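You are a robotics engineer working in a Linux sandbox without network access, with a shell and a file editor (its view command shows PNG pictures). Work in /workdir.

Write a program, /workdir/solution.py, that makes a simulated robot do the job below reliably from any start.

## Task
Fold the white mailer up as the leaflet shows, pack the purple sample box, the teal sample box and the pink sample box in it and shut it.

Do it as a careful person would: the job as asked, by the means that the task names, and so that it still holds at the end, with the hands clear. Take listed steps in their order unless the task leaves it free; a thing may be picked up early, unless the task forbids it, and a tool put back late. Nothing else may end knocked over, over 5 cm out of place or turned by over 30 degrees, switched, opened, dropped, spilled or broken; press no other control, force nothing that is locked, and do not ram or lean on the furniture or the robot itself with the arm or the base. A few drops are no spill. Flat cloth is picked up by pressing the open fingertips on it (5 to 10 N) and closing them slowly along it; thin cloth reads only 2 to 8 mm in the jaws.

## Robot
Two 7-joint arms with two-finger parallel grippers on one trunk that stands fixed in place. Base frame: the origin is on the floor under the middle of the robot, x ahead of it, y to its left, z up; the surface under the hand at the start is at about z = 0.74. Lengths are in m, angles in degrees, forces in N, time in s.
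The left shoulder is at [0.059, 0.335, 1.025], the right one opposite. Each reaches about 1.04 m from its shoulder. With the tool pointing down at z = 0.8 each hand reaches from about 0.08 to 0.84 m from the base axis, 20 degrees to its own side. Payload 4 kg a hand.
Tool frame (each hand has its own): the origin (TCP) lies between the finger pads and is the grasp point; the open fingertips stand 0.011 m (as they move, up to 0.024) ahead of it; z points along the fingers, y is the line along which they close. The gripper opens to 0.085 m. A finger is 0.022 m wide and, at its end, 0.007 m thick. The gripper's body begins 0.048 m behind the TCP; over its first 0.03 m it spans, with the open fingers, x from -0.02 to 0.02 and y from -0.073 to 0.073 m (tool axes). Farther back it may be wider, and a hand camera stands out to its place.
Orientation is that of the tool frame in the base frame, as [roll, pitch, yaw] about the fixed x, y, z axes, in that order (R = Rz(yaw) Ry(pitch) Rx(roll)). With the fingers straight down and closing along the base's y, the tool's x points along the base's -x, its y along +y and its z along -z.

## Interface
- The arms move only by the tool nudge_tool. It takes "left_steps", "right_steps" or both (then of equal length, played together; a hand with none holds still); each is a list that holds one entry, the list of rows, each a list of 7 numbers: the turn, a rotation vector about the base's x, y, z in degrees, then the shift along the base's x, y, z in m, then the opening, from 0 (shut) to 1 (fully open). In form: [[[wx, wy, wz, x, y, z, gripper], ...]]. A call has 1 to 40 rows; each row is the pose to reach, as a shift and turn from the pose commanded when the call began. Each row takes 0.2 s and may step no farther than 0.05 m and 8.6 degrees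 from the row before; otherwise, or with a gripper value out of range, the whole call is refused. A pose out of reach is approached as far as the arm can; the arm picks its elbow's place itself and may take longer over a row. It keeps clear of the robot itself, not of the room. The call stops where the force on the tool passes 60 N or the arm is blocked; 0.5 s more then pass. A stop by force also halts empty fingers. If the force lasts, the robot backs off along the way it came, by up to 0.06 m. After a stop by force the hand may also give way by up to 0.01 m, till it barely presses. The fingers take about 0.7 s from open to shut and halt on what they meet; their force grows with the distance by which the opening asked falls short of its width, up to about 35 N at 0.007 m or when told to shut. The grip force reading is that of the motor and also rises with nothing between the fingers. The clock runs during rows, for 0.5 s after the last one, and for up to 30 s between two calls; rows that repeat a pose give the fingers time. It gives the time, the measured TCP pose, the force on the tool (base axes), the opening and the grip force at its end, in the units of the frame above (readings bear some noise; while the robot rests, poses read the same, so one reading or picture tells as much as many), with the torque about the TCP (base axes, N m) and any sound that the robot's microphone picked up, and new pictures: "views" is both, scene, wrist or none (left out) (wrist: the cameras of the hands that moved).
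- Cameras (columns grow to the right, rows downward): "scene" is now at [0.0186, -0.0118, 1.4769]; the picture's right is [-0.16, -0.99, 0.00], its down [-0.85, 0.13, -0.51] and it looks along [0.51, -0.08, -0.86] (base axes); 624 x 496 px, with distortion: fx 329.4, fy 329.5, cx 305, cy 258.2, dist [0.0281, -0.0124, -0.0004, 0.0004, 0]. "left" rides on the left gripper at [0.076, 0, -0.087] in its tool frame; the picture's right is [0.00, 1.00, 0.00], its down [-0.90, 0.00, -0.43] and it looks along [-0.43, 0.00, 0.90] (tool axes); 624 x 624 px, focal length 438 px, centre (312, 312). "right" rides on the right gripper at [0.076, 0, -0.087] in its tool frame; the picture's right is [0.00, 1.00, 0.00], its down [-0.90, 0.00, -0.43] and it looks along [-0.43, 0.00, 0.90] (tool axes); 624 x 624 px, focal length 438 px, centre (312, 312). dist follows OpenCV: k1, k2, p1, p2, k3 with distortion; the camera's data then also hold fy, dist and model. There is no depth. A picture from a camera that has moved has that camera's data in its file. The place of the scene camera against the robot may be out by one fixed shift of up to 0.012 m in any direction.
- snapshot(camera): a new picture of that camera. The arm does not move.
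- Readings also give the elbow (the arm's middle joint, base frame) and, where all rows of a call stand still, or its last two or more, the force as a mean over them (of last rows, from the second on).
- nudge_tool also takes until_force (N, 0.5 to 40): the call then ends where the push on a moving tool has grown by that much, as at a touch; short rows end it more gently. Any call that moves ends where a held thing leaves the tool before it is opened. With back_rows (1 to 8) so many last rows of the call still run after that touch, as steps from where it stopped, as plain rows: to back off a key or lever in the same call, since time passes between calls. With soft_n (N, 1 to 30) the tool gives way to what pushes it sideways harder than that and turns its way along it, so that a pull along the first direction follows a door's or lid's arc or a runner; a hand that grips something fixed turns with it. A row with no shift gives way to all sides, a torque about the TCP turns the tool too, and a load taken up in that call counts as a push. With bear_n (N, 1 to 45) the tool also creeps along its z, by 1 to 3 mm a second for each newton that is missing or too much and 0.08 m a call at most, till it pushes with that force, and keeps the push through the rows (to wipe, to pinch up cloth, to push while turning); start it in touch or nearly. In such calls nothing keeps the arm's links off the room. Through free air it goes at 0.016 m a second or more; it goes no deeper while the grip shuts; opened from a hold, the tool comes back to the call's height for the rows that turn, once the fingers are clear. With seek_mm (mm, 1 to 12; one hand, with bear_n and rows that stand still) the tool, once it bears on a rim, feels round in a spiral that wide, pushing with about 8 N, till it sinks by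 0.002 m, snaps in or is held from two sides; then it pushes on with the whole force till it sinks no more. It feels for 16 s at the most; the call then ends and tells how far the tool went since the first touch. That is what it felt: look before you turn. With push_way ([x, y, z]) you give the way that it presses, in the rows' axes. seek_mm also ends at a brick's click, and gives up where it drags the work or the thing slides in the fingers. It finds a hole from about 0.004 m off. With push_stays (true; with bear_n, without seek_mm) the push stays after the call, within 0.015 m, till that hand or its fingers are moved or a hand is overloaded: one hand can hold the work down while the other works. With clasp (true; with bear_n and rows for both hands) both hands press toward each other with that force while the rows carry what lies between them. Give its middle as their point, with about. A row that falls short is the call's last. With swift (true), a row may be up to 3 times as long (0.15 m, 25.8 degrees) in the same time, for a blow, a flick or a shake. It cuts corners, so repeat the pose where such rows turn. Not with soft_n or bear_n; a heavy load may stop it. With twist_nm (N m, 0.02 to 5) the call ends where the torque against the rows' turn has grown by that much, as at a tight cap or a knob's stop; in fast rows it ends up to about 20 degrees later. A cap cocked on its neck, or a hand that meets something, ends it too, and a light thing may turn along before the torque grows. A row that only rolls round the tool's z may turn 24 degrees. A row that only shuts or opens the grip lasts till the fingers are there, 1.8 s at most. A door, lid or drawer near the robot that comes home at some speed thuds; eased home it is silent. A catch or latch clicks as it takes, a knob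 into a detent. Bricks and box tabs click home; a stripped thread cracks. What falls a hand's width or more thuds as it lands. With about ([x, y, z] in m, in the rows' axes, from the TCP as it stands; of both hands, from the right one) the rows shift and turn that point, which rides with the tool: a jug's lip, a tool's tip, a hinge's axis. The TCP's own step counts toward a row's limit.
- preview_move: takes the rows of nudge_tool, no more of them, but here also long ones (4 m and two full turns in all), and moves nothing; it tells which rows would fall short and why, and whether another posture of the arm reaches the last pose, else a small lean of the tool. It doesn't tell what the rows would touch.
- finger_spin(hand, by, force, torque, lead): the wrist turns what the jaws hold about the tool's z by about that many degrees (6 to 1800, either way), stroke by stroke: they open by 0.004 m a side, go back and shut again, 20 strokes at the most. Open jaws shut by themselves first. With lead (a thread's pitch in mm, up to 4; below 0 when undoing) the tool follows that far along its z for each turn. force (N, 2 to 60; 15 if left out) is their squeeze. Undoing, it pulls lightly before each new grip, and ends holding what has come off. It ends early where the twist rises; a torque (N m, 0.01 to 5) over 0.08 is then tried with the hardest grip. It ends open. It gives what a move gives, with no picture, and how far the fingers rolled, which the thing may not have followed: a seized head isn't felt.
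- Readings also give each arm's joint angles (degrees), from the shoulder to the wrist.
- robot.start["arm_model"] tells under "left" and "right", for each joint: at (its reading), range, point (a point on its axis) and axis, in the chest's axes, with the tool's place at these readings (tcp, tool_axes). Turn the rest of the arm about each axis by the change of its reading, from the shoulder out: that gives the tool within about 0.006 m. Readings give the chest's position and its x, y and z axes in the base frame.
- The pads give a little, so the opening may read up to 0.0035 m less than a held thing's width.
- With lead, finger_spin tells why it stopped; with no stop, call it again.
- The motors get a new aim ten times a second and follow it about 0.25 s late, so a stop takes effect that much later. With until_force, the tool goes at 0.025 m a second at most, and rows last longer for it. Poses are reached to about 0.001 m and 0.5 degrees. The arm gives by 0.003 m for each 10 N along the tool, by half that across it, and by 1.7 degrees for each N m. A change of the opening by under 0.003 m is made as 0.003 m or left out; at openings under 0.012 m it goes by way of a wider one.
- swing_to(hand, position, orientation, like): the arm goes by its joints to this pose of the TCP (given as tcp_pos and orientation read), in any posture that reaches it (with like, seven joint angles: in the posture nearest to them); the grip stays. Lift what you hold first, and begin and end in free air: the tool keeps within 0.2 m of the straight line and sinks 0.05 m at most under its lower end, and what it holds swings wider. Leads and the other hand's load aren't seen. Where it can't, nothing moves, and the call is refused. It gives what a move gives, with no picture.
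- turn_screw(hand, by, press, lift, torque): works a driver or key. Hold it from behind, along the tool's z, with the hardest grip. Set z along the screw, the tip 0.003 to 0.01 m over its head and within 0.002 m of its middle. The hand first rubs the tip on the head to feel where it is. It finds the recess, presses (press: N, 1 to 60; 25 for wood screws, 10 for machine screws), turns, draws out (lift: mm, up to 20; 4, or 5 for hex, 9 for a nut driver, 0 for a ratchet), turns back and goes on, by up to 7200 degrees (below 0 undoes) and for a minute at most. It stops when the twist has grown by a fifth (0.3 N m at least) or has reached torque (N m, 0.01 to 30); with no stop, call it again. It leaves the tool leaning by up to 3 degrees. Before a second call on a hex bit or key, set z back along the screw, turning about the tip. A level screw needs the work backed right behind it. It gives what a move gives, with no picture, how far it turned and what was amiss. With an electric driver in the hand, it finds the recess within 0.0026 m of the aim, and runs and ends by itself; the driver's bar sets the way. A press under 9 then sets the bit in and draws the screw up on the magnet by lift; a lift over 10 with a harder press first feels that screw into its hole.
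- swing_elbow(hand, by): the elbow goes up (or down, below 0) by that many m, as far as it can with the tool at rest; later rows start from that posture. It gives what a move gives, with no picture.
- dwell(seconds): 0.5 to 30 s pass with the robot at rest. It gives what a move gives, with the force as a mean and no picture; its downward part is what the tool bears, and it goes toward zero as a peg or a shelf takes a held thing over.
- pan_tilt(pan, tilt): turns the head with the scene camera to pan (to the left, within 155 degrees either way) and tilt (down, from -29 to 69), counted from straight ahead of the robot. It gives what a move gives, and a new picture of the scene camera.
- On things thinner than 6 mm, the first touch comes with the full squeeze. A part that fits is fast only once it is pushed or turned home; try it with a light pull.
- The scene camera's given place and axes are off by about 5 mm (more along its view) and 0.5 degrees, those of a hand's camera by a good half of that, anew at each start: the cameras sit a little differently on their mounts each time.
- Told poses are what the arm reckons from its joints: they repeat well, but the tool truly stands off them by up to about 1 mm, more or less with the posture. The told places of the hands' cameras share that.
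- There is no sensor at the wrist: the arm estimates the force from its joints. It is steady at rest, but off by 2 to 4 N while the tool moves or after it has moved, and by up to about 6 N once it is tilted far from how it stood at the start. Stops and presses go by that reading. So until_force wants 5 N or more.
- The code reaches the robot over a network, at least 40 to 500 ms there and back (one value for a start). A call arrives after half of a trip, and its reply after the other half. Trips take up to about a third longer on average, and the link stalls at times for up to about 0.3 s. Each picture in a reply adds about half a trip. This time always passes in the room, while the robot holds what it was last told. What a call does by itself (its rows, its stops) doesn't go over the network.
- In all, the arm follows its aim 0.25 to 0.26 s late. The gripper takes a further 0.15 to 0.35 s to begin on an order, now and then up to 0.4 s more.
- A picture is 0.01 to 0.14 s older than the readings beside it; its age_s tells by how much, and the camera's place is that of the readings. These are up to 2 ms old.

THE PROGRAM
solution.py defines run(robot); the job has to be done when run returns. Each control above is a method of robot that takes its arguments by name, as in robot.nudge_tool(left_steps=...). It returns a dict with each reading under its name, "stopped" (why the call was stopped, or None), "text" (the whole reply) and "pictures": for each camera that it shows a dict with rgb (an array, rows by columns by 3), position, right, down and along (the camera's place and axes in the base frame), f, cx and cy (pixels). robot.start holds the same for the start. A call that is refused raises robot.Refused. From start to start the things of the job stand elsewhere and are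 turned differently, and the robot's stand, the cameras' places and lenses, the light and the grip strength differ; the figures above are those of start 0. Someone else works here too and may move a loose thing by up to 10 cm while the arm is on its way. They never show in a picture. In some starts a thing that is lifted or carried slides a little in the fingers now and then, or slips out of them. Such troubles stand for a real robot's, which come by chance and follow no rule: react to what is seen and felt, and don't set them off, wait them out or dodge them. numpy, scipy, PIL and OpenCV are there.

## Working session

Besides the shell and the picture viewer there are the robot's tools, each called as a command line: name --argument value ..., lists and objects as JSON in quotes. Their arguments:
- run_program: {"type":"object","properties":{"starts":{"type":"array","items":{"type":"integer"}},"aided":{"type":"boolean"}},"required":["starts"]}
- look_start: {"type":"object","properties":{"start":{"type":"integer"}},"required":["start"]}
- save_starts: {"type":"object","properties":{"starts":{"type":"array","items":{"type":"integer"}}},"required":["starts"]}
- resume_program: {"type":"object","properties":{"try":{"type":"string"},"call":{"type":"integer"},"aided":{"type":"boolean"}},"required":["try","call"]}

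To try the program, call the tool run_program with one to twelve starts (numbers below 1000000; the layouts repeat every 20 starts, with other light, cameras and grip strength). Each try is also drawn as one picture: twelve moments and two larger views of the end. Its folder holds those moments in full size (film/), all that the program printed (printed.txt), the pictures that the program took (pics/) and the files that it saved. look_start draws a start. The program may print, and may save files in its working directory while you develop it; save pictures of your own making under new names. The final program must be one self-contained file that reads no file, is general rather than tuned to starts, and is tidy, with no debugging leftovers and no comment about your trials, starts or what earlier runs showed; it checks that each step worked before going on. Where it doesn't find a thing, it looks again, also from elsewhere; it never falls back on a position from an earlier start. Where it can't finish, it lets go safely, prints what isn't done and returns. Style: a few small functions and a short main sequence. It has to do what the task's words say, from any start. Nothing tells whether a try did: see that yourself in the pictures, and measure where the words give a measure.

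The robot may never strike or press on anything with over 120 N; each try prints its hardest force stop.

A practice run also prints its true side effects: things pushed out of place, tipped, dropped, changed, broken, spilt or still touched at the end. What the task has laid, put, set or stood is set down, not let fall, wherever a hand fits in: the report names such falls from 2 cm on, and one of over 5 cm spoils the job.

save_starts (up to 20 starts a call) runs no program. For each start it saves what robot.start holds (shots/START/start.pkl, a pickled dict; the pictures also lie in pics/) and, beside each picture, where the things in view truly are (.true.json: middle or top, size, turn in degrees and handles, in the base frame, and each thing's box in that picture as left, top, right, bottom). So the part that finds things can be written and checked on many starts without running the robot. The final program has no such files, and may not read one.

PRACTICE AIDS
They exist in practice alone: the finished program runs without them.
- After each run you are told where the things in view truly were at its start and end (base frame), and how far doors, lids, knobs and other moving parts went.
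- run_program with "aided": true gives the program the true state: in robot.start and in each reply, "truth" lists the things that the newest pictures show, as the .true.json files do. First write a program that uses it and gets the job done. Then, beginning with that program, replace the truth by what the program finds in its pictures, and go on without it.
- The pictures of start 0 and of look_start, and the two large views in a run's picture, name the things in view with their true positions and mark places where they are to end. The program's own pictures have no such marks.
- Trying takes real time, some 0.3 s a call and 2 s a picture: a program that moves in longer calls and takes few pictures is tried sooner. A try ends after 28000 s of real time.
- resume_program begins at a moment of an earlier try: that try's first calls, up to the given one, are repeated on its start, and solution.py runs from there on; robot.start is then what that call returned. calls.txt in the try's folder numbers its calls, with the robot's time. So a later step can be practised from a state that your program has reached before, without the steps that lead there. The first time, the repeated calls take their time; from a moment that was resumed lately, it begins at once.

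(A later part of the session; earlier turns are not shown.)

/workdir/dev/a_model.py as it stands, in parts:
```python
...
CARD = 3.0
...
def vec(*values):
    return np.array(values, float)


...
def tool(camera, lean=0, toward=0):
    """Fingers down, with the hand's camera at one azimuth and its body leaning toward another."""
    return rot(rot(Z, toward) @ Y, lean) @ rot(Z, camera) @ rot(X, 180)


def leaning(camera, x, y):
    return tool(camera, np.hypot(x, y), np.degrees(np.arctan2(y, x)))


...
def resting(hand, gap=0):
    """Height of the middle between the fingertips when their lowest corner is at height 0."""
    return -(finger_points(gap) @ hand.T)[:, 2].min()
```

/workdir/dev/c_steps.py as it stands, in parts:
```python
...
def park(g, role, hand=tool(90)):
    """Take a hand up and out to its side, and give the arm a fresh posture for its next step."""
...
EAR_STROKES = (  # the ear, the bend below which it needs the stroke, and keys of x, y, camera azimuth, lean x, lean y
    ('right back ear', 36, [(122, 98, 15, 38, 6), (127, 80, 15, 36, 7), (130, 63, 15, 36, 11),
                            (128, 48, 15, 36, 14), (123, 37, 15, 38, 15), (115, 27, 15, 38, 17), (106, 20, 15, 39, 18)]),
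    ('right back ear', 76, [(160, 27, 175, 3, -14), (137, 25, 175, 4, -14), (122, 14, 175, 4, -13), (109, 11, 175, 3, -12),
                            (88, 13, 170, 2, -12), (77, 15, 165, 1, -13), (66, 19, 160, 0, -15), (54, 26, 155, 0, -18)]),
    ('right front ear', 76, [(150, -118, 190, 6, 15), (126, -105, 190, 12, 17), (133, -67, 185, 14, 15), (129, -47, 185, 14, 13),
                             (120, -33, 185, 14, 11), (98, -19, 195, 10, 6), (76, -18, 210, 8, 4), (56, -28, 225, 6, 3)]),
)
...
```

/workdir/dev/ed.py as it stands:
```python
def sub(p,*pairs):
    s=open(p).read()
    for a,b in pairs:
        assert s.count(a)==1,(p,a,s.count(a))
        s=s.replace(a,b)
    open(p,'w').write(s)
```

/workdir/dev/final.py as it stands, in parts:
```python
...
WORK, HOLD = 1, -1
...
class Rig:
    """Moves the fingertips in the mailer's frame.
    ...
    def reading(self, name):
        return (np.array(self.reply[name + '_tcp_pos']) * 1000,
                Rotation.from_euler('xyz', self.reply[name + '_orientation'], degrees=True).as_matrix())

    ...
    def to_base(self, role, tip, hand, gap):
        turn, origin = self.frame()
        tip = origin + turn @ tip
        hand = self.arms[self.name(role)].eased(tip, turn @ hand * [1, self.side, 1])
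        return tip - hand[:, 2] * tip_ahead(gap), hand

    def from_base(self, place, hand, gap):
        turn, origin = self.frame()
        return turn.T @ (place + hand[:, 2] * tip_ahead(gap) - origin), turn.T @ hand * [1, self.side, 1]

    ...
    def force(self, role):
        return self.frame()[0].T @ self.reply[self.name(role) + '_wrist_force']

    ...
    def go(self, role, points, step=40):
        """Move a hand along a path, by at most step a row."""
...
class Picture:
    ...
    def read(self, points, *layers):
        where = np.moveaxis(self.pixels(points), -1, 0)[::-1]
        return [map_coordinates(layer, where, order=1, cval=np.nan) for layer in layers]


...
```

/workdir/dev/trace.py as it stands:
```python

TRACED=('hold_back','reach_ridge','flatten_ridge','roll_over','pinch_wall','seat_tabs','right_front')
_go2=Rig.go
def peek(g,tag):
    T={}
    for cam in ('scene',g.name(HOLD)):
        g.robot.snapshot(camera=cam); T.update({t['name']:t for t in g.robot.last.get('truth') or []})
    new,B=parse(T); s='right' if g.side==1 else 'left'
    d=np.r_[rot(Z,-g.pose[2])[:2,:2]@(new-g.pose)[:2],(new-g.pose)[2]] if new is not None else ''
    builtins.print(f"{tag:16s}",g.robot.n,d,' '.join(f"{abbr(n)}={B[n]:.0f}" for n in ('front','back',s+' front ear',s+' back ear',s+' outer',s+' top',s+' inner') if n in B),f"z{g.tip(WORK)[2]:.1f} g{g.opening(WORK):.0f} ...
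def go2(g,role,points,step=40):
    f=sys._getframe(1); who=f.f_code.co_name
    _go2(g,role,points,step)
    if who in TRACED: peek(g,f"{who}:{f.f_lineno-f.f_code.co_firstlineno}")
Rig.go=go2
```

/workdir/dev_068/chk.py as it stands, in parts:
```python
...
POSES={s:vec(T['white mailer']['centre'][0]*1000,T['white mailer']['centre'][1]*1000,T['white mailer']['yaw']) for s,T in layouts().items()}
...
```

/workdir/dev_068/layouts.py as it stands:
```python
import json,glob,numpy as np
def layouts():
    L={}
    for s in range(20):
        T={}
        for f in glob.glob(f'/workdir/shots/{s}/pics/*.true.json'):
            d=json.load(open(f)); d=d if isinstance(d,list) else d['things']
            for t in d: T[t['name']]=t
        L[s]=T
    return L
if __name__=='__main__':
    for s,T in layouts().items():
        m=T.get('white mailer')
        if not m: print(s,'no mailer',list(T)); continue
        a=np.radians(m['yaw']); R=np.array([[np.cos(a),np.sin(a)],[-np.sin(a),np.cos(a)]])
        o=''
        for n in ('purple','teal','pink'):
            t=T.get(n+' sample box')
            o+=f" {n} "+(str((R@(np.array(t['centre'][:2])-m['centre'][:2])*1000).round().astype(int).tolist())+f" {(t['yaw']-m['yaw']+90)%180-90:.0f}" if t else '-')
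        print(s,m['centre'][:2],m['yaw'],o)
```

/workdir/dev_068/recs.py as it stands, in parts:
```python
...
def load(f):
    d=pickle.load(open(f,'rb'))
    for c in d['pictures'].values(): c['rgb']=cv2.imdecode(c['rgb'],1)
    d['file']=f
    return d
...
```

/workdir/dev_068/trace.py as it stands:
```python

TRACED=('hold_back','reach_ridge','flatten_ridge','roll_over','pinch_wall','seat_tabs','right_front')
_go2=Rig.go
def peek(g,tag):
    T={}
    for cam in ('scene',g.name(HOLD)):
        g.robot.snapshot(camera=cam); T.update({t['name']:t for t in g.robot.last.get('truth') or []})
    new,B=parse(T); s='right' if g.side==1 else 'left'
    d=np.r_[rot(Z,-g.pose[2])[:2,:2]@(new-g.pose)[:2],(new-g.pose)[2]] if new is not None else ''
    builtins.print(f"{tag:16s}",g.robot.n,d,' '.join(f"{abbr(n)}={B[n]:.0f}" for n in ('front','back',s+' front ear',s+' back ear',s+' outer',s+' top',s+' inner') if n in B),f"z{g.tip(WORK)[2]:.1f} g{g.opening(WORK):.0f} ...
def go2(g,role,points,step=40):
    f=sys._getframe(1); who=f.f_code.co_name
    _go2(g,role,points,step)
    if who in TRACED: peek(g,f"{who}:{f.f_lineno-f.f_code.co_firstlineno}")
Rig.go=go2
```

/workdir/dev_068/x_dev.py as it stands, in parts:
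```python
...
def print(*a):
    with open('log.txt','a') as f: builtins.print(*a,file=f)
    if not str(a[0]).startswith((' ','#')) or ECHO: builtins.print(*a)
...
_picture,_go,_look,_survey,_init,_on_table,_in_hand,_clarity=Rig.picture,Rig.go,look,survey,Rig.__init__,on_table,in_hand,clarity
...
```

run_program --starts '[32,34,35,36]' --aided true

```text
start 32: the program ran to its end; ended at 1551 s after 627 calls; force stops 0; side effects: none; picture: runs/075_start32/film.png
truly, at the start (base frame, m): white mailer middle [0.41, 0.168, 0.741], turned -69.0 degrees; purple sample box middle [0.48, 0.426, 0.748], turned 67.0 degrees; white mailer inside top [0.414, 0.17, 0.743], turned -69.0 degrees; teal sample box middle [0.612, 0.432, 0.748], turned -86.0 degrees; pink sample box middle [0.63, -0.02, 0.748], turned -67.0 degrees; white mailer right front ear middle [0.37, 0.034, 0.741], turned to -0.0 degrees (shut 90.0, open 0.0); white mailer right wall top middle [0.467, 0.024, 0.741], turned to 0.0 degrees (shut 90.0, open 0.0); white mailer right inner wall middle [0.479, -0.008, 0.741], turned to 0.0 degrees (shut 90.0, open 0.0); white mailer right outer wall middle [0.454, 0.056, 0.741], turned to -0.0 degrees (shut 90.0, open 0.0); roller bush middle [0.55, 0.67, 0.745], turned -90.0 degrees; pinch roller middle [0.63, 0.63, 0.751], turned -90.0 degrees; white mailer left lid wing middle [0.537, 0.325, 0.741], turned to 0.0 degrees (shut 90.0, open 0.0); white mailer front wall middle [0.329, 0.136, 0.741], turned to 0.0 degrees (shut 90.0, open 0.0); white mailer left back ear middle [0.451, 0.302, 0.741], turned to 0.0 degrees (shut 90.0, open 0.0); white mailer left inner wall middle [0.342, 0.344, 0.741], turned to 0.0 degrees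 (shut 90.0, open 0.0); white mailer right back ear middle [0.531, 0.097, 0.741], turned to 0.0 degrees (shut 90.0, open 0.0)
truly, at the end (base frame, m): white mailer left wall top middle [0.389, 0.243, 0.804], turned to 92.7 degrees (shut 90.0, open 0.0); white mailer right wall top middle [0.461, 0.089, 0.804], turned to 92.7 degrees (shut 90.0, open 0.0); white mailer left lid wing middle [0.395, 0.234, 0.78], turned to 97.5 degrees (shut 90.0, open 0.0); white mailer right lid wing middle [0.458, 0.1, 0.78], turned to 97.1 degrees (shut 90.0, open 0.0); white mailer left outer wall middle [0.387, 0.246, 0.773], turned to 89.6 degrees (shut 90.0, open 0.0); white mailer right outer wall middle [0.463, 0.086, 0.773], turned to 89.6 degrees (shut 90.0, open 0.0); white mailer left inner wall middle [0.39, 0.24, 0.773], turned to 86.6 degrees (shut 90.0, open 0.0); white mailer right inner wall middle [0.46, 0.093, 0.773], turned to 86.6 degrees (shut 90.0, open 0.0); white mailer lid middle [0.426, 0.167, 0.803], turned to 91.5 degrees (shut 90.0, open 0.0); white mailer tuck flap middle [0.377, 0.144, 0.773], turned to 88.0 degrees (shut 90.0, open 0.0); white mailer front wall middle [0.374, 0.142, 0.773], turned to 89.5 degrees (shut 90.0, open 0.0); white mailer back wall middle [0.476, 0.19, 0.773], turned to 90.3 degrees (shut 90.0, open 0.0)
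truly, parts that move: white mailer right front ear turns from 90 (shut) to 0 (open) degrees: -0 at the start, -26.2 to 158.2 on the way, 89.5 at the end; white mailer right wall top turns from 90 (shut) to 0 (open) degrees: 0 at the start, -0.8 to 96.3 on the way, 92.7 at the end; white mailer right inner wall turns from 90 (shut) to 0 (open) degrees: 0 at the start, 0 to 104.1 on the way, 86.6 at the end; white mailer right outer wall turns from 90 (shut) to 0 (open) degrees: -0 at the start, -0 to 90.5 on the way, 89.6 at the end; white mailer left lid wing turns from 90 (shut) to 0 (open) degrees: 0 at the start, 0 to 169.2 on the way, 97.5 at the end; white mailer front wall turns from 90 (shut) to 0 (open) degrees: 0 at the start, 0 to 147.7 on the way, 89.5 at the end; white mailer left back ear turns from 90 (shut) to 0 (open) degrees: 0 at the start, -1.3 to 141.6 on the way, 89.5 at the end; white mailer left inner wall turns from 90 (shut) to 0 (open) degrees: 0 at the start, 0 to 110.2 on the way, 86.6 at the end
pack purple was cut short: it is not between the fingers
The mailer is folded, packed and shut.

start 34: the program ran to its end; ended at 1478 s after 595 calls; force stops 0; side effects: none; picture: runs/075_start34/film.png
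truly, at the start (base frame, m): white mailer middle [0.486, 0.056, 0.741], turned -102.0 degrees; purple sample box middle [0.676, 0.246, 0.748], turned -137.0 degrees; white mailer inside top [0.49, 0.055, 0.743], turned -102.0 degrees; teal sample box middle [0.775, 0.147, 0.748], turned -137.0 degrees; pink sample box middle [0.566, -0.195, 0.748], turned -107.0 degrees; white mailer left inner wall middle [0.526, 0.241, 0.741], turned to 0.0 degrees (shut 90.0, open 0.0); white mailer left wall top middle [0.519, 0.208, 0.741], turned to 0.0 degrees (shut 90.0, open 0.0); white mailer left outer wall middle [0.511, 0.173, 0.741], turned to -0.0 degrees (shut 90.0, open 0.0); white mailer left front ear middle [0.424, 0.182, 0.741], turned to -0.0 degrees (shut 90.0, open 0.0); white mailer left back ear middle [0.594, 0.145, 0.741], turned to 0.0 degrees (shut 90.0, open 0.0); white mailer right inner wall middle [0.446, -0.129, 0.741], turned to 0.0 degrees (shut 90.0, open 0.0); white mailer right wall top middle [0.453, -0.095, 0.741], turned to 0.0 degrees (shut 90.0, open 0.0); white mailer right outer wall middle [0.461, -0.061, 0.741], turned to -0.0 degrees (shut 90.0, open 0.0); white mailer right front ear middle [0.378, -0.033, 0.741], turned to -0.0 degrees (shut 90.0, open 0.0); white mailer right back ear middle [0.548, -0.07, 0.741], turned to 0.0 degrees (shut 90.0, open 0.0); roller bush middle [0.65, 0.57, 0.745], turned -90.0 degrees
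truly, at the end (base frame, m): white mailer middle [0.49, 0.058, 0.741], turned -101.0 degrees; white mailer left wall top middle [0.507, 0.142, 0.804], turned to 92.6 degrees (shut 90.0, open 0.0); white mailer right wall top middle [0.473, -0.025, 0.804], turned to 92.6 degrees (shut 90.0, open 0.0); white mailer left lid wing middle [0.506, 0.131, 0.779], turned to 96.1 degrees (shut 90.0, open 0.0); white mailer right lid wing middle [0.477, -0.015, 0.779], turned to 96.5 degrees (shut 90.0, open 0.0); white mailer left outer wall middle [0.507, 0.145, 0.773], turned to 89.6 degrees (shut 90.0, open 0.0); white mailer right outer wall middle [0.473, -0.029, 0.773], turned to 89.6 degrees (shut 90.0, open 0.0); white mailer left inner wall middle [0.506, 0.138, 0.773], turned to 86.8 degrees (shut 90.0, open 0.0); white mailer right inner wall middle [0.474, -0.022, 0.773], turned to 86.7 degrees (shut 90.0, open 0.0); white mailer lid middle [0.491, 0.058, 0.803], turned to 91.5 degrees (shut 90.0, open 0.0); white mailer front wall middle [0.434, 0.069, 0.773], turned to 89.5 degrees (shut 90.0, open 0.0); white mailer tuck flap middle [0.437, 0.069, 0.773], turned to 88.1 degrees (shut 90.0, open 0.0); white mailer back wall middle [0.545, 0.047, 0.773], turned to 90.5 degrees (shut 90.0, open 0.0)
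truly, parts that move: white mailer left inner wall turns from 90 (shut) to 0 (open) degrees: 0 at the start, 0 to 110 on the way, 86.8 at the end; white mailer left wall top turns from 90 (shut) to 0 (open) degrees: 0 at the start, -0.6 to 98.5 on the way, 92.6 at the end; white mailer left outer wall turns from 90 (shut) to 0 (open) degrees: -0 at the start, -0.1 to 90.5 on the way, 89.6 at the end; white mailer left front ear turns from 90 (shut) to 0 (open) degrees: -0 at the start, -30.2 to 162 on the way, 89.5 at the end; white mailer left back ear turns from 90 (shut) to 0 (open) degrees: 0 at the start, -2.1 to 143.4 on the way, 89.5 at the end; white mailer right inner wall turns from 90 (shut) to 0 (open) degrees: 0 at the start, 0 to 99.4 on the way, 86.7 at the end; white mailer right wall top turns from 90 (shut) to 0 (open) degrees: 0 at the start, -0.5 to 97.8 on the way, 92.6 at the end; white mailer right outer wall turns from 90 (shut) to 0 (open) degrees: -0 at the start, -0.1 to 90.6 on the way, 89.6 at the end
The mailer is folded, packed and shut.

start 35: the program ran to its end; ended at 1653 s after 589 calls; force stops 0; side effects: none; picture: runs/075_start35/film.png
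truly, at the start (base frame, m): white mailer middle [0.419, 0.101, 0.741], turned -80.0 degrees; purple sample box middle [0.514, 0.463, 0.748], turned -79.0 degrees; white mailer inside top [0.423, 0.101, 0.743], turned -80.0 degrees; teal sample box middle [0.553, 0.384, 0.748], turned -179.0 degrees; pink sample box middle [0.605, -0.072, 0.748], turned 74.0 degrees; white mailer right front ear middle [0.353, -0.023, 0.741], turned to -0.0 degrees (shut 90.0, open 0.0); white mailer right outer wall middle [0.441, -0.017, 0.741], turned to -0.0 degrees (shut 90.0, open 0.0); white mailer right wall top middle [0.447, -0.052, 0.741], turned to 0.0 degrees (shut 90.0, open 0.0); white mailer front wall middle [0.333, 0.085, 0.741], turned to 0.0 degrees (shut 90.0, open 0.0); white mailer right inner wall middle [0.453, -0.086, 0.741], turned to 0.0 degrees (shut 90.0, open 0.0); white mailer right back ear middle [0.524, 0.008, 0.741], turned to 0.0 degrees (shut 90.0, open 0.0); white mailer back wall middle [0.506, 0.116, 0.741], turned to -0.0 degrees (shut 90.0, open 0.0); white mailer left front ear middle [0.314, 0.193, 0.741], turned to -0.0 degrees (shut 90.0, open 0.0); white mailer left outer wall middle [0.398, 0.219, 0.741], turned to -0.0 degrees (shut 90.0, open 0.0); white mailer right lid wing middle [0.609, 0.033, 0.741], turned to 0.0 degrees (shut 90.0, open 0.0); white mailer lid middle [0.591, 0.132, 0.741], turned to -0.0 degrees (shut 90.0, open 0.0)
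truly, at the end (base frame, m): white mailer left wall top middle [0.413, 0.186, 0.804], turned to 93.3 degrees (shut 90.0, open 0.0); white mailer right wall top middle [0.44, 0.017, 0.804], turned to 92.6 degrees (shut 90.0, open 0.0); white mailer left lid wing middle [0.416, 0.175, 0.779], turned to 97.6 degrees (shut 90.0, open 0.0); white mailer right lid wing middle [0.439, 0.028, 0.779], turned to 96.8 degrees (shut 90.0, open 0.0); white mailer left outer wall middle [0.412, 0.189, 0.773], turned to 89.6 degrees (shut 90.0, open 0.0); white mailer right outer wall middle [0.44, 0.014, 0.773], turned to 89.6 degrees (shut 90.0, open 0.0); white mailer left inner wall middle [0.414, 0.182, 0.773], turned to 86.1 degrees (shut 90.0, open 0.0); white mailer right inner wall middle [0.439, 0.021, 0.773], turned to 86.7 degrees (shut 90.0, open 0.0); white mailer lid middle [0.427, 0.102, 0.802], turned to 91.5 degrees (shut 90.0, open 0.0); white mailer front wall middle [0.37, 0.093, 0.773], turned to 89.6 degrees (shut 90.0, open 0.0); white mailer tuck flap middle [0.373, 0.093, 0.772], turned to 88.1 degrees (shut 90.0, open 0.0); white mailer back wall middle [0.482, 0.11, 0.773], turned to 90.7 degrees (shut 90.0, open 0.0)
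truly, parts that move: white mailer right front ear turns from 90 (shut) to 0 (open) degrees: -0 at the start, -27.5 to 159.4 on the way, 89.5 at the end; white mailer right outer wall turns from 90 (shut) to 0 (open) degrees: -0 at the start, -0.1 to 90.5 on the way, 89.6 at the end; white mailer right wall top turns from 90 (shut) to 0 (open) degrees: 0 at the start, -0.5 to 98.3 on the way, 92.6 at the end; white mailer front wall turns from 90 (shut) to 0 (open) degrees: 0 at the start, 0 to 148.1 on the way, 89.6 at the end; white mailer right inner wall turns from 90 (shut) to 0 (open) degrees: 0 at the start, 0 to 103 on the way, 86.7 at the end; white mailer right back ear turns from 90 (shut) to 0 (open) degrees: 0 at the start, -2.2 to 134.8 on the way, 89.5 at the end; white mailer back wall turns from 90 (shut) to 0 (open) degrees: -0 at the start, -0 to 92.5 on the way, 90.7 at the end; white mailer left front ear turns from 90 (shut) to 0 (open) degrees: -0 at the start, -27.5 to 155.4 on the way, 89.5 at the end
The mailer is folded, packed and shut.

start 36: the program ran to its end; ended at 1602 s after 609 calls; force stops 0; side effects: none; picture: runs/075_start36/film.png
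truly, at the start (base frame, m): white mailer middle [0.326, 0.03, 0.741], turned -89.0 degrees; purple sample box middle [0.391, 0.302, 0.748], turned 28.0 degrees; white mailer inside top [0.33, 0.03, 0.743], turned -89.0 degrees; teal sample box middle [0.493, 0.236, 0.748], turned 90.0 degrees; pink sample box middle [0.522, -0.146, 0.748], turned -41.0 degrees; white mailer right lid wing middle [0.501, -0.069, 0.741], turned to 0.0 degrees (shut 90.0, open 0.0); white mailer right back ear middle [0.413, -0.079, 0.741], turned to 0.0 degrees (shut 90.0, open 0.0); white mailer lid middle [0.5, 0.031, 0.741], turned to -0.0 degrees (shut 90.0, open 0.0); white mailer tuck flap middle [0.583, 0.032, 0.741], turned to -0.0 degrees (shut 90.0, open 0.0); white mailer back wall middle [0.414, 0.031, 0.741], turned to -0.0 degrees (shut 90.0, open 0.0); pinch roller middle [0.58, 0.58, 0.751], turned -90.0 degrees; white mailer right wall top middle [0.327, -0.125, 0.741], turned to 0.0 degrees (shut 90.0, open 0.0); white mailer right outer wall middle [0.327, -0.09, 0.741], turned to -0.0 degrees (shut 90.0, open 0.0); white mailer right inner wall middle [0.327, -0.159, 0.741], turned to 0.0 degrees (shut 90.0, open 0.0); post cap middle [0.655, 0.565, 0.748], turned 90.0 degrees; roller bush middle [0.5, 0.62, 0.745], turned -90.0 degrees
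truly, at the end (base frame, m): white mailer right wall top middle [0.391, -0.024, 0.804], turned to 92.9 degrees (shut 90.0, open 0.0); white mailer left wall top middle [0.358, 0.143, 0.804], turned to 93.1 degrees (shut 90.0, open 0.0); white mailer right lid wing middle [0.391, -0.012, 0.78], turned to 98.4 degrees (shut 90.0, open 0.0); white mailer left lid wing middle [0.362, 0.132, 0.78], turned to 99.1 degrees (shut 90.0, open 0.0); white mailer right outer wall middle [0.392, -0.027, 0.773], turned to 89.6 degrees (shut 90.0, open 0.0); white mailer left outer wall middle [0.357, 0.146, 0.773], turned to 89.6 degrees (shut 90.0, open 0.0); white mailer right inner wall middle [0.391, -0.02, 0.773], turned to 86.5 degrees (shut 90.0, open 0.0); white mailer left inner wall middle [0.358, 0.139, 0.773], turned to 86.3 degrees (shut 90.0, open 0.0); white mailer lid middle [0.376, 0.06, 0.803], turned to 91.5 degrees (shut 90.0, open 0.0); white mailer front wall middle [0.319, 0.048, 0.773], turned to 89.5 degrees (shut 90.0, open 0.0); white mailer tuck flap middle [0.322, 0.049, 0.773], turned to 88.0 degrees (shut 90.0, open 0.0); white mailer back wall middle [0.43, 0.071, 0.773], turned to 90.4 degrees (shut 90.0, open 0.0); teal box middle [0.49, -0.37, 0.758], turned -90.0 degrees
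truly, parts that move: white mailer right lid wing turns from 90 (shut) to 0 (open) degrees: 0 at the start, -1.4 to 169.2 on the way, 98.4 at the end; white mailer right back ear turns from 90 (shut) to 0 (open) degrees: 0 at the start, -1.9 to 143.4 on the way, 89.5 at the end; white mailer lid turns from 90 (shut) to 0 (open) degrees: -0 at the start, -5.8 to 91.5 on the way, 91.5 at the end; white mailer tuck flap turns from 90 (shut) to 0 (open) degrees: -0 at the start, -1.2 to 104.7 on the way, 88 at the end; white mailer back wall turns from 90 (shut) to 0 (open) degrees: -0 at the start, -0 to 92.4 on the way, 90.4 at the end; white mailer right wall top turns from 90 (shut) to 0 (open) degrees: 0 at the start, -0.6 to 98.8 on the way, 92.9 at the end; white mailer right outer wall turns from 90 (shut) to 0 (open) degrees: -0 at the start, -0.1 to 90.5 on the way, 89.6 at the end; white mailer right inner wall turns from 90 (shut) to 0 (open) degrees: 0 at the start, 0 to 99.4 on the way, 86.5 at the end
The mailer is folded, packed and shut.
```

```bash
cd /workdir; cat > dev/dg <<'EOF'
#!/usr/bin/env python3
# digest of runs: retries, slides, warnings
import sys,re,glob,numpy as np
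for pat in sys.argv[1:]:
  for r in sorted(glob.glob('/workdir/runs/'+pat+'*')):
    last=None; prev=None; o=[]; qmin=1
    for l in open(r+'/log.txt'):
        if l.startswith('##'):
            tag,n=l.split()[1:3]; m=re.search(r'\[([^\]]*)\]',l); p=np.array(m.group(1).split(),float)
            q=re.search(r' q([-\d./]*)',l).group(1); rest=l[m.end():].split('|')[0].strip()
            d=np.linalg.norm(p[:2]-last[:2]) if last is not None else 0; t=abs(p[2]-last[2]) if last is not None else 0
            if tag!='survey' and q: qmin=min(qmin,float(q.split('/')[-1]))
            if prev and prev[0]==tag: o.append(f'RETRY {tag}@{prev[1]} (was {prev[2]})')
            if d>7 or t>4: o.append(f'slide {tag}@{n} {d:.0f}mm {t:.0f}d')
            if tag!='survey' and '/' in q: o.append(f'look {tag}@{n} q{q}')
            last=p; prev=(tag,n,rest)
        elif l.startswith('   !'):
            if 'LEFT; RESET' in l and l.count('|')==0: continue
            if 'click' in l and 'heard' in l and '|' not in l: o.append('click@'+l.split()[1]); continue
            o.append(re.sub(r'\(1 is at the shoulder\)|nudge_tool|out of reach, : |row \d+ \(row \d+: ','',l.strip())[:110])
        elif not l.startswith(' '): o.append(l.strip()[:90])
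    print(r[14:],f'qmin{qmin:.2f}','; '.join(o))
EOF
chmod +x dev/dg; dev/dg 074_start30 075; for s in 32 34 35 36; do grep -E "pinch_wall:(9|10|11)|seat_tabs:2|crease_ridge:8" runs/075_start$s/moves.txt | awk '{printf "%s %s ", $1, substr($3,1,5); s=$0; sub(/.*p\[/,"",s); split(s,a,/[ \]]+/); k=(a[1]==""?1:0); printf "z%s ", a[3+k]; f=$0; sub(/.*F\[/,"",f); split(f,b,/[ \]]+/); k=(b[1]==""?1:0); printf "F%s; ", b[3+k]}'; echo; done; grep -E "pack_" runs/075*/log.txt | sed 's/.*|//' | sed 's/  */ /g' | grep -o "p[ui]\[.*\|te\[.*" | awk 'NR%1==0' | tail -13
```

```text
074_start30 qmin0.74 ! 93  right hand joint 6, 7 at its end ; short by 0.022 m and 7.0 degrees); slide fold_ears1@155 9mm 2d; click@287; click@345; pack purple was cut short: it has moved; RETRY pack_purple-1@386 (was ); slide fold_wing-1@533 8mm 0d; slide fold_wing1@551 8mm 0d; The mailer is folded, packed and shut.
075_start32 qmin0.73 ! 11  right hand the arm would meet the other arm; short by 0.007 m and 0.0 degrees); click@278; slide roll_side1@294 8mm 4d; click@346; ! 383 swing_to heard: thud | stopped (left hand): LEFT; RESET; pack purple was cut short: it is not between the fingers; RETRY pack_purple-1@391 (was ); The mailer is folded, packed and shut.
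075_start34 qmin0.77 click@282; click@346; The mailer is folded, packed and shut.
075_start35 qmin0.73 click@277; click@338; The mailer is folded, packed and shut.
075_start36 qmin0.73 slide fold_ears1@152 39mm 9d; RETRY fold_ears1@152 (was back=60 RFE=3 RBE=82); ! 295  heard: click, click | stopped in row 1 (right hand): LEFT; RESET; click@357; slide fold_wing1@536 8mm 0d; The mailer is folded, packed and shut.
280 pinch z29.8 F6.; 284 seat_ z63.4 F19.2; 346 pinch z29.7 F36.9; 347 pinch z29.7 F9.9; 351 seat_ z64.4 F35.4; 
283 pinch z29.5 F9.5; 287 seat_ z64.4 F22.; 344 pinch z29.8 F27.8; 345 pinch z29.7 F36.2; 346 pinch z28.9 F43.; 347 pinch z28.9 F5.5; 351 seat_ z64.3 F23.9; 
276 pinch z28.8 F26.4; 277 pinch z28.4 F33.8; 278 pinch z28.4 F9.7; 282 seat_ z64.9 F25.6; 340 pinch z29. F13.8; 344 seat_ z64.1 F35.2; 
297 pinch z29.1 F10.; 301 seat_ z64.4 F25.6; 358 pinch z30.3 F11.6; 362 seat_ z64.4 F29.2; 
pu[-38.6 15.4 11. ]t0
pu[-39. 15.3 11. ]t0 te[32.2 26.9 11. ]t0
pu[-38.9 15.2 11. ]t0 pi[ 21.2 -24.2 11. ]t0 te[32.3 26.8 11. ]t0
pu[-39.2 15. 11. ]t0
te[32.7 28.1 11. ]t0 pu[-39.1 15. 11. ]t0
pi[ 20.9 -22.1 11. ]t0 te[32.4 28.1 11. ]t0 pu[-39.4 15. 11. ]t0
pu[-37.3 12.6 11. ]t0
pu[-37.1 12.7 11. ]t0 te[33.7 26. 11. ]t0
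pi[ 21. -23.4 11. ]t0 pu[-37.1 13. 11. ]t0 te[33.8 26.2 11. ]t0
pu[-38.8 16.6 11. ]t0
pu[-39.1 16.8 11. ]t0 te[31.7 27.1 11. ]t0
pu[-38.8 16.6 11. ]t0 pi[ 23. -24.2 11. ]t0 te[31.9 27.1 11. ]t0
```

```bash
cd /workdir; awk '$1>=120 && $1<=146' runs/075_start36/moves.txt | sed 's/  */ /g; s/\[ /[/g; s/ \]/]/g' | tail -5; dev/lg 075_start36 5 7 | cut -c1-140; cat dev/dry.py | head -30; dev/py <<'EOF'
from vis import *
import pickle
st=pickle.load(open(glob.glob('/workdir/shots/0/start.pkl')[0],'rb'))
class R: start=st
g=object.__new__(Rig); S._init(g,R)
for pose in ((333,29,-89.6),(334.5,-73.2,-80),(351.7,-37.6,-68.8),(391,-56,-69)):
  for side in (1,-1):
    g.pose=vec(*pose); g.side=side; o=[]
    for key in EAR_STROKES[2][2]:
        h=leaning(*key[2:]); tip=vec(*key[:2],7+resting(h)); pl,e=g.to_base(WORK,tip,h,0); e=g.from_base(pl,e,0)[1]
        o.append(np.degrees(np.arcsin(-e[:2,2])).round())
    print(pose,side,*o)
EOF
```

```text
135 [405] fold_ears:9 R p[52.8 26. 10.1] e[-1.2 0. -0.3] F[-0.7 -2.4 0.6] g0
137 [412] fold_ears:11 R p[190. 0.2 110.1] e[-0. 0.2 0.1] F[-0.1 -0.1 -0.4] g0
140 [417] fold_ears:8 R p[152.8 -111.5 34.5] e[0.3 0. 0.2] F[-0.5 -1.3 2.2] g0
141 [424] fold_ears:9 R p[55.9 -27.3 8.3] e[-0.1 0.7 -0.2] F[-0.3 -0.4 -0.4] g0
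143 [432] fold_ears:11 R p[190.2 0.8 109.9] e[0.2 0.8 -0.1] F[-0.6 1. 1.1] g0
## push_front1 77 220s cpu4 q0.92 [329.3 31. -88.2] front=88 RFE=-17 LFE=-17 | err [0.6 -0.2 -0.] 
## lift_back-1 99 297s cpu6 q0.93 [331.1 29.3 -90.1] back=37 | err [0.5 -0.3 0.2] 
from chk import *
import solution as S
class Fake:
    class Refused(Exception): pass
    start={'arm_model':ARM_MODEL,'chest position':[0,0,1.0248],'clock':0}
    for h,y in(('left',.18),('right',-.19)): start.update({h+'_tcp_pos':[.5,y,1],h+'_orientation':[180,0,180],h+'_finger_gap':.085})
class Dry(Rig):
    def go(s,role,points,step=40,**o):
        n=s.name(role); arm=s.arms[n]; orig=arm.eased; tilts=[]
        def spy(tip,hand):
            e=orig(tip,hand); tilts.append((np.linalg.norm(rotvec(e@hand.T)),np.linalg.norm(tip-333*hand[:,2]-arm.points[1]))); return e
        arm.eased=spy; rows=s.rows(role,points,step); del arm.eased
        s.ncall+=1
        for i,r in enumerate(rows):
            t=tilts[min(i,len(tilts)-1)]
            s.log.append(dict(tilt=t[0],span=t[1],role=role,call=s.ncall,name=n,pose=(*s.from_base(*r),r[2]),row=r))
        *s.aim[n],s.gap[n]=rows[-1]
    def swing(s,role,tip,hand,swivel=25): s.aim[s.name(role)]=s.to_base(role,vec(*tip),hand,s.gap[s.name(role)])
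    def wait(s,t): pass
    def opening(s,role): return 9
    def force(s,role): return vec(15,-15,40)
    def tip(s,role): return s.at(role)[0]
S.truth=S.show=S.mark=S.joints=lambda *a,**k:None
def make(s,side,shift=0,bends={}):
    p=POSES[s]; g=Dry(Fake()); g.pose=p+np.r_[shift*rot(Z,p[2])[:2,1],0]; g.side=side; g.ncall=0; g.log=[]
    for role in(1,-1): g.swing(role,[230*role,-10,180],tool(90))
    for k,v in bends.items(): g.bends[g.real(k)]=v
    return g
def clear(g,bends,panels,lim=8,role=None):
    W={}
(333, 29, -89.6) 1 [ 6. 15.] [12. 17.] [14. 15.] [14. 13.] [14. 11.] [10.  6.] [8. 4.] [6. 3.]
(333, 29, -89.6) -1 [ 6. 15.] [12. 17.] [14. 15.] [14. 13.] [14. 11.] [10.  6.] [8. 4.] [6. 3.]
(334.5, -73.2, -80) 1 [ 6. 15.] [12. 17.] [14. 15.] [14. 13.] [14. 11.] [10.  6.] [8. 4.] [6. 3.]
(334.5, -73.2, -80) -1 [ 6. 15.] [12. 17.] [14. 15.] [14. 13.] [14. 11.] [10.  6.] [8. 4.] [6. 3.]
(351.7, -37.6, -68.8) 1 [ 6. 15.] [12. 17.] [14. 15.] [14. 13.] [14. 11.] [10.  6.] [8. 4.] [6. 3.]
(351.7, -37.6, -68.8) -1 [ 6. 15.] [12. 17.] [14. 15.] [14. 13.] [14. 11.] [10.  6.] [8. 4.] [6. 3.]
(391, -56, -69) 1 [ 6. 15.] [12. 17.] [14. 15.] [14. 13.] [14. 11.] [10.  6.] [8. 4.] [6. 3.]
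(391, -56, -69) -1 [ 6. 15.] [12. 17.] [14. 15.] [14. 13.] [14. 11.] [10.  6.] [8. 4.] [6. 3.]
```

```bash
cd /workdir; cat > dev/t1.py <<'EOF'

def run(robot):
    g=Rig(robot); g.side=1
    g.aim={n:g.reading(n) for n in g.aim}; g.gap={'left':70,'right':0}
    peek(g,'start')
    ear,needed,keys=EAR_STROKES[2]
    hands = [leaning(*key[2:]) for key in keys]
    path = [(vec(*key[:2], CARD + 4 + resting(hand)), hand) for key, hand in zip(keys, hands)]
    park(g, WORK, tool(keys[0][2]))
    g.go(WORK, [(path[0][0] - 130 * hands[0][:, 2], hands[0]), path[0][0] - 25 * hands[0][:, 2]])
    for k,p in zip(keys,path):
        g.go(WORK,[p],step=7); peek(g,f'{k[:2]} {g.force(WORK)}')
EOF
dev/res 075_start36 push_back-1; dev/mk dev/trace.py dev/t1.py
```

```text
push_back-1 118
```

resume_program --try "075_start36" --call 137 --aided true

```text
start 36: the program ran to its end; ended at 435 s after 29 calls; force stops 0; side effects: mailer right front ear is still touched; mailer left inner is still touched; picture: runs/076_start36/film.png
truly, at the start (base frame, m): white mailer middle [0.326, 0.03, 0.741], turned -89.0 degrees; purple sample box middle [0.391, 0.302, 0.748], turned 28.0 degrees; white mailer inside top [0.33, 0.03, 0.743], turned -89.0 degrees; teal sample box middle [0.493, 0.236, 0.748], turned 90.0 degrees; pink sample box middle [0.522, -0.146, 0.748], turned -41.0 degrees; white mailer right lid wing middle [0.501, -0.069, 0.741], turned to 0.0 degrees (shut 90.0, open 0.0); white mailer right back ear middle [0.413, -0.079, 0.741], turned to 0.0 degrees (shut 90.0, open 0.0); white mailer lid middle [0.5, 0.031, 0.741], turned to -0.0 degrees (shut 90.0, open 0.0); white mailer tuck flap middle [0.583, 0.032, 0.741], turned to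 -0.0 degrees (shut 90.0, open 0.0); white mailer back wall middle [0.414, 0.031, 0.741], turned to -0.0 degrees (shut 90.0, open 0.0); pinch roller middle [0.58, 0.58, 0.751], turned -90.0 degrees; white mailer right wall top middle [0.327, -0.125, 0.741], turned to 0.0 degrees (shut 90.0, open 0.0); white mailer right outer wall middle [0.327, -0.09, 0.741], turned to -0.0 degrees (shut 90.0, open 0.0); white mailer right inner wall middle [0.327, -0.159, 0.741], turned to 0.0 degrees (shut 90.0, open 0.0); post cap middle [0.655, 0.565, 0.748], turned 90.0 degrees; roller bush middle [0.5, 0.62, 0.745], turned -90.0 degrees
truly, at the end (base frame, m): white mailer middle [0.335, 0.03, 0.741], turned -89.0 degrees; purple sample box middle [0.391, 0.302, 0.748], turned 28.0 degrees; white mailer inside top [0.339, 0.03, 0.743], turned -89.0 degrees; teal sample box middle [0.493, 0.236, 0.748], turned 90.0 degrees; pink sample box middle [0.522, -0.146, 0.748], turned -41.0 degrees; white mailer left inner wall middle [0.333, 0.219, 0.741], turned to 0.6 degrees (shut 90.0, open 0.0); white mailer right front ear middle [0.281, -0.032, 0.773], turned to 160.8 degrees (shut 90.0, open 0.0); white mailer left wall top middle [0.333, 0.185, 0.741], turned to -0.6 degrees (shut 90.0, open 0.0); white mailer front wall middle [0.272, 0.029, 0.772], turned to 78.1 degrees (shut 90.0, open 0.0); white mailer left outer wall middle [0.334, 0.15, 0.741], turned to -0.0 degrees (shut 90.0, open 0.0); white mailer right outer wall middle [0.337, -0.09, 0.742], turned to 0.0 degrees (shut 90.0, open 0.0); white mailer left back ear middle [0.407, 0.141, 0.767], turned to -1.2 degrees (shut 90.0, open 0.0); white mailer right wall top middle [0.337, -0.125, 0.742], turned to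 1.2 degrees (shut 90.0, open 0.0); white mailer left front ear middle [0.264, 0.138, 0.769], turned to -17.1 degrees (shut 90.0, open 0.0); white mailer back wall middle [0.409, 0.031, 0.768], turned to 57.9 degrees (shut 90.0, open 0.0); white mailer right inner wall middle [0.338, -0.159, 0.743], turned to 0.8 degrees (shut 90.0, open 0.0)
truly, parts that move: white mailer right lid wing turns from 90 (shut) to 0 (open) degrees: 0 at the start, 0 to 0.2 on the way, 0.2 at the end; white mailer right back ear turns from 90 (shut) to 0 (open) degrees: 0 at the start, -1.9 to 143.4 on the way, 82.5 at the end; white mailer lid turns from 90 (shut) to 0 (open) degrees: -0 at the start, -0 to 11.1 on the way, 0.7 at the end; white mailer tuck flap turns from 90 (shut) to 0 (open) degrees: -0 at the start, -1.2 to 1.4 on the way, 1.4 at the end; white mailer back wall turns from 90 (shut) to 0 (open) degrees: -0 at the start, -0 to 83 on the way, 57.9 at the end; white mailer right wall top turns from 90 (shut) to 0 (open) degrees: 0 at the start, -0.6 to 1.3 on the way, 1.2 at the end; white mailer right outer wall turns from 90 (shut) to 0 (open) degrees: -0 at the start, -3.1 to 0.1 on the way, 0 at the end; white mailer right inner wall turns from 90 (shut) to 0 (open) degrees: 0 at the start, 0 to 0.8 on the way, 0.8 at the end
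start            120 [0.1 0.4 0.2] front=88 back=57 RFE=-17 RBE=83 RO=0 RT=-0 RI=0 z110.2 g0 c0
(150, -118) [-0.2 -0.4  1.3] 126 [0.1 0.3 0.2] front=88 back=58 RFE=-17 RBE=83 RO=0 RI=0 z9.6 g0 c0
(126, -105) [10.6 -4.1  9.8] 129 [0.2 0.2 0.2] front=95 back=58 RFE=-18 RBE=83 RO=0 z13.5 g0 c0
(133, -67) [-0.2 -2.3  3.2] 132 [0.1 0.3 0.2] front=100 back=58 RFE=8 RBE=82 RO=0 RI=0 z11.6 g0 c0
(129, -47) [ 0.3 -6.   5.5] 135 [-0.2  2.   0.2] front=104 back=58 RFE=20 RBE=82 RO=-3 RI=0 z11.4 g0 c0
(120, -33) [ 0.4 -1.2  0.5] 138 [-0.5  4.8  1.2] front=93 back=58 RFE=46 RBE=82 RO=-1 RI=1 z10.4 g0 c0
(98, -19) [ 1.7 -1.2  0.8] 141 [-0.4  4.8  0.9] front=90 back=58 RFE=89 RBE=82 RO=0 RT=1 RI=1 z9.1 g0 c0
(76, -18) [ 1.8 -0.6  0.9] 144 [-0.4  4.8  0.9] front=88 back=58 RFE=126 RBE=82 RO=0 RT=1 RI=1 z8.2 g0 c0
(56, -28) [1.1 1.1 1.1] 147 [-0.6  4.6  0.9] front=78 back=58 RFE=161 RBE=82 RO=0 RT=1 z7.9 g0 c0
```

```bash
cd /workdir; python3 - <<'EOF'
exec(open('dev/ed.py').read())
sub('dev/c_steps.py',
("""[(150, -118, 190, 6, 15), (126, -105, 190, 12, 17), (133, -67, 185, 14, 15), (129, -47, 185, 14, 13),
                             (120, -33, 185, 14, 11), (98,""","""[(128, -102, 90, 2, -3), (128, -69, 90, 2, -3), (128, -49, 120, 4, -3),
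                             (119, -31, 160, 8, 3), (98,"""))
EOF
dev/mk; dev/py <<'EOF'
from vis import *
from layouts import POSES
import pickle
st=pickle.load(open(glob.glob('/workdir/shots/0/start.pkl')[0],'rb'))
class R: start=st
g=object.__new__(Rig); S._init(g,R)
for s in range(20):
  for side in (1,-1):
    g.pose=vec(*POSES[s]); g.side=side; o=[]
    for key in EAR_STROKES[2][2][:5]:
        h=leaning(*key[2:]); tip=vec(*key[:2],7+resting(h)); pl,e=g.to_base(WORK,tip,h,0); e=g.from_base(pl,e,0)[1]
        o.append(np.degrees(np.arcsin(-e[:2,2])).round())
    if abs(o[0]-(2,-3)).max()>1: print(s,g.pose,side,*o)
EOF
dev/mk dev/trace.py dev/t1.py
```

```text
Traceback (most recent call last):
  File "/tmp/_c.py", line 3, in <module>
    from layouts import POSES
ImportError: cannot import name 'POSES' from 'layouts' (/workdir/dev/layouts.py)
```

resume_program --try "075_start36" --call 137 --aided true

```text
start 36: the program ran to its end; ended at 436 s after 26 calls; force stops 0; side effects: mailer right front ear is still touched; mailer left inner is still touched; picture: runs/077_start36/film.png
truly, at the start (base frame, m): white mailer middle [0.326, 0.03, 0.741], turned -89.0 degrees; purple sample box middle [0.391, 0.302, 0.748], turned 28.0 degrees; white mailer inside top [0.33, 0.03, 0.743], turned -89.0 degrees; teal sample box middle [0.493, 0.236, 0.748], turned 90.0 degrees; pink sample box middle [0.522, -0.146, 0.748], turned -41.0 degrees; white mailer right lid wing middle [0.501, -0.069, 0.741], turned to 0.0 degrees (shut 90.0, open 0.0); white mailer right back ear middle [0.413, -0.079, 0.741], turned to 0.0 degrees (shut 90.0, open 0.0); white mailer lid middle [0.5, 0.031, 0.741], turned to -0.0 degrees (shut 90.0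, open 0.0); white mailer tuck flap middle [0.583, 0.032, 0.741], turned to -0.0 degrees (shut 90.0, open 0.0); white mailer back wall middle [0.414, 0.031, 0.741], turned to -0.0 degrees (shut 90.0, open 0.0); pinch roller middle [0.58, 0.58, 0.751], turned -90.0 degrees; white mailer right wall top middle [0.327, -0.125, 0.741], turned to 0.0 degrees (shut 90.0, open 0.0); white mailer right outer wall middle [0.327, -0.09, 0.741], turned to -0.0 degrees (shut 90.0, open 0.0); white mailer right inner wall middle [0.327, -0.159, 0.741], turned to 0.0 degrees (shut 90.0, open 0.0); post cap middle [0.655, 0.565, 0.748], turned 90.0 degrees; roller bush middle [0.5, 0.62, 0.745], turned -90.0 degrees
truly, at the end (base frame, m): white mailer middle [0.331, 0.03, 0.742], turned -90.0 degrees; purple sample box middle [0.391, 0.302, 0.748], turned 28.0 degrees; white mailer inside top [0.335, 0.03, 0.743], turned -90.0 degrees; teal sample box middle [0.493, 0.236, 0.748], turned 90.0 degrees; white mailer left inner wall middle [0.332, 0.219, 0.741], turned to 0.7 degrees (shut 90.0, open 0.0); white mailer right front ear middle [0.282, -0.033, 0.773], turned to 152.5 degrees (shut 90.0, open 0.0); white mailer left wall top middle [0.332, 0.185, 0.741], turned to -0.6 degrees (shut 90.0, open 0.0); white mailer front wall middle [0.27, 0.03, 0.772], turned to 82.3 degrees (shut 90.0, open 0.0); white mailer left outer wall middle [0.332, 0.15, 0.741], turned to -0.0 degrees (shut 90.0, open 0.0); white mailer right outer wall middle [0.33, -0.09, 0.742], turned to 0.0 degrees (shut 90.0, open 0.0); white mailer left back ear middle [0.405, 0.139, 0.767], turned to -1.2 degrees (shut 90.0, open 0.0); white mailer right wall top middle [0.33, -0.125, 0.742], turned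 to -0.5 degrees (shut 90.0, open 0.0); white mailer left front ear middle [0.264, 0.139, 0.77], turned to -17.1 degrees (shut 90.0, open 0.0); white mailer back wall middle [0.404, 0.029, 0.768], turned to 57.7 degrees (shut 90.0, open 0.0); white mailer right inner wall middle [0.33, -0.159, 0.742], turned to 0.5 degrees (shut 90.0, open 0.0); white mailer left lid wing middle [0.451, 0.129, 0.842], turned to 0.1 degrees (shut 90.0, open 0.0)
truly, parts that move: white mailer right lid wing turns from 90 (shut) to 0 (open) degrees: 0 at the start, 0 to 0.2 on the way, 0.2 at the end; white mailer right back ear turns from 90 (shut) to 0 (open) degrees: 0 at the start, 0 to 82.6 on the way, 82.5 at the end; white mailer lid turns from 90 (shut) to 0 (open) degrees: -0 at the start, -0 to 0.7 on the way, 0.7 at the end; white mailer tuck flap turns from 90 (shut) to 0 (open) degrees: -0 at the start, -0 to -0 on the way, -0 at the end; white mailer back wall turns from 90 (shut) to 0 (open) degrees: -0 at the start, -0 to 57.7 on the way, 57.7 at the end; white mailer right wall top turns from 90 (shut) to 0 (open) degrees: 0 at the start, -0.5 to 0 on the way, -0.5 at the end; white mailer right outer wall turns from 90 (shut) to 0 (open) degrees: -0 at the start, -0 to -0 on the way, 0 at the end; white mailer right inner wall turns from 90 (shut) to 0 (open) degrees: 0 at the start, 0 to 0.5 on the way, 0.5 at the end
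start            120 [0.1 0.4 0.2] front=88 back=57 RFE=-17 RBE=83 RO=0 RT=-0 RI=0 z110.2 g0 c0
(128, -102) [-0.2 -0.4  1.6] 126 [0.2 0.2 0.2] front=88 back=58 RFE=-17 RBE=83 RO=0 z7.5 g0 c0
(128, -69) [-0.5 -0.5 -0.2] 129 [0.2 0.2 0.2] front=90 back=58 RBE=83 RO=0 z8.0 g0 c0
(128, -49) [ 0.2 -1.7  0.3] 132 [0.2 0.2 0.2] front=90 back=58 RBE=83 RO=0 RI=0 z8.3 g0 c0
(119, -31) [ 0.  -1.2  0.5] 135 [0.1 0.5 0.2] front=89 back=58 RFE=55 RBE=82 RO=0 RT=-0 RI=0 z9.4 g0 c0
(98, -19) [2.6 0.3 1.1] 138 [0.2 0.6 0.2] front=86 back=58 RFE=88 RBE=82 RO=0 RT=-0 RI=0 z9.8 g0 c0
(76, -18) [ 1.  -0.5  0.4] 141 [0.2 0.6 0.2] front=84 back=58 RFE=120 RBE=82 RO=0 RT=-0 RI=0 z9.0 g0 c0
(56, -28) [ 0.5  0.7 -0.1] 144 [0.2 0.2 0.2] front=82 back=58 RFE=153 RBE=82 RO=0 RT=-0 RI=0 z8.6 g0 c0
```

```bash
cd /workdir; echo 'STATE=""' > dev/state.py; dev/mk; dev/py <<'EOF'
from chk import POSES
from vis import *
import pickle
st=pickle.load(open(glob.glob('/workdir/shots/0/start.pkl')[0],'rb'))
class R: start=st
g=object.__new__(Rig); S._init(g,R)
for s in range(20):
  for side in (1,-1):
    g.pose=vec(*POSES[s]); g.side=side; o=[]
    for key in EAR_STROKES[2][2][:5]:
        h=leaning(*key[2:]); tip=vec(*key[:2],7+resting(h)); pl,e=g.to_base(WORK,tip,h,0); e=g.from_base(pl,e,0)[1]
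        o.append(np.degrees(np.arcsin(-e[:2,2])).round())
    if abs(o[0]-(2,-3)).max()>1: print(s,g.pose,side,*o)
EOF
```

```text
6 [336. -92. -73.] 1 [2. 3.] [ 2. -3.] [ 4. -3.] [8. 3.] [10.  6.]
7 [333.  95. -98.] -1 [-1.  6.] [1. 1.] [ 4. -2.] [8. 3.] [10.  6.]
8 [331. -73. -77.] 1 [0. 3.] [ 2. -2.] [ 4. -3.] [8. 3.] [10.  6.]
9 [320.  41. -96.] -1 [-2.  2.] [ 1. -2.] [ 4. -3.] [8. 3.] [10.  6.]
12 [410. 168. -69.] -1 [-3.  3.] [-0. -0.] [ 3. -2.] [8. 3.] [10.  6.]
16 [325.  30. -89.] -1 [-2.  0.] [ 1. -2.] [ 4. -3.] [8. 3.] [10.  6.]
17 [375.  71. -85.] -1 [-0. -0.] [ 2. -3.] [ 4. -3.] [8. 3.] [10.  6.]
18 [312.  56. -94.] -1 [-4.  4.] [-1.  1.] [ 3. -0.] [8. 3.] [10.  6.]
```

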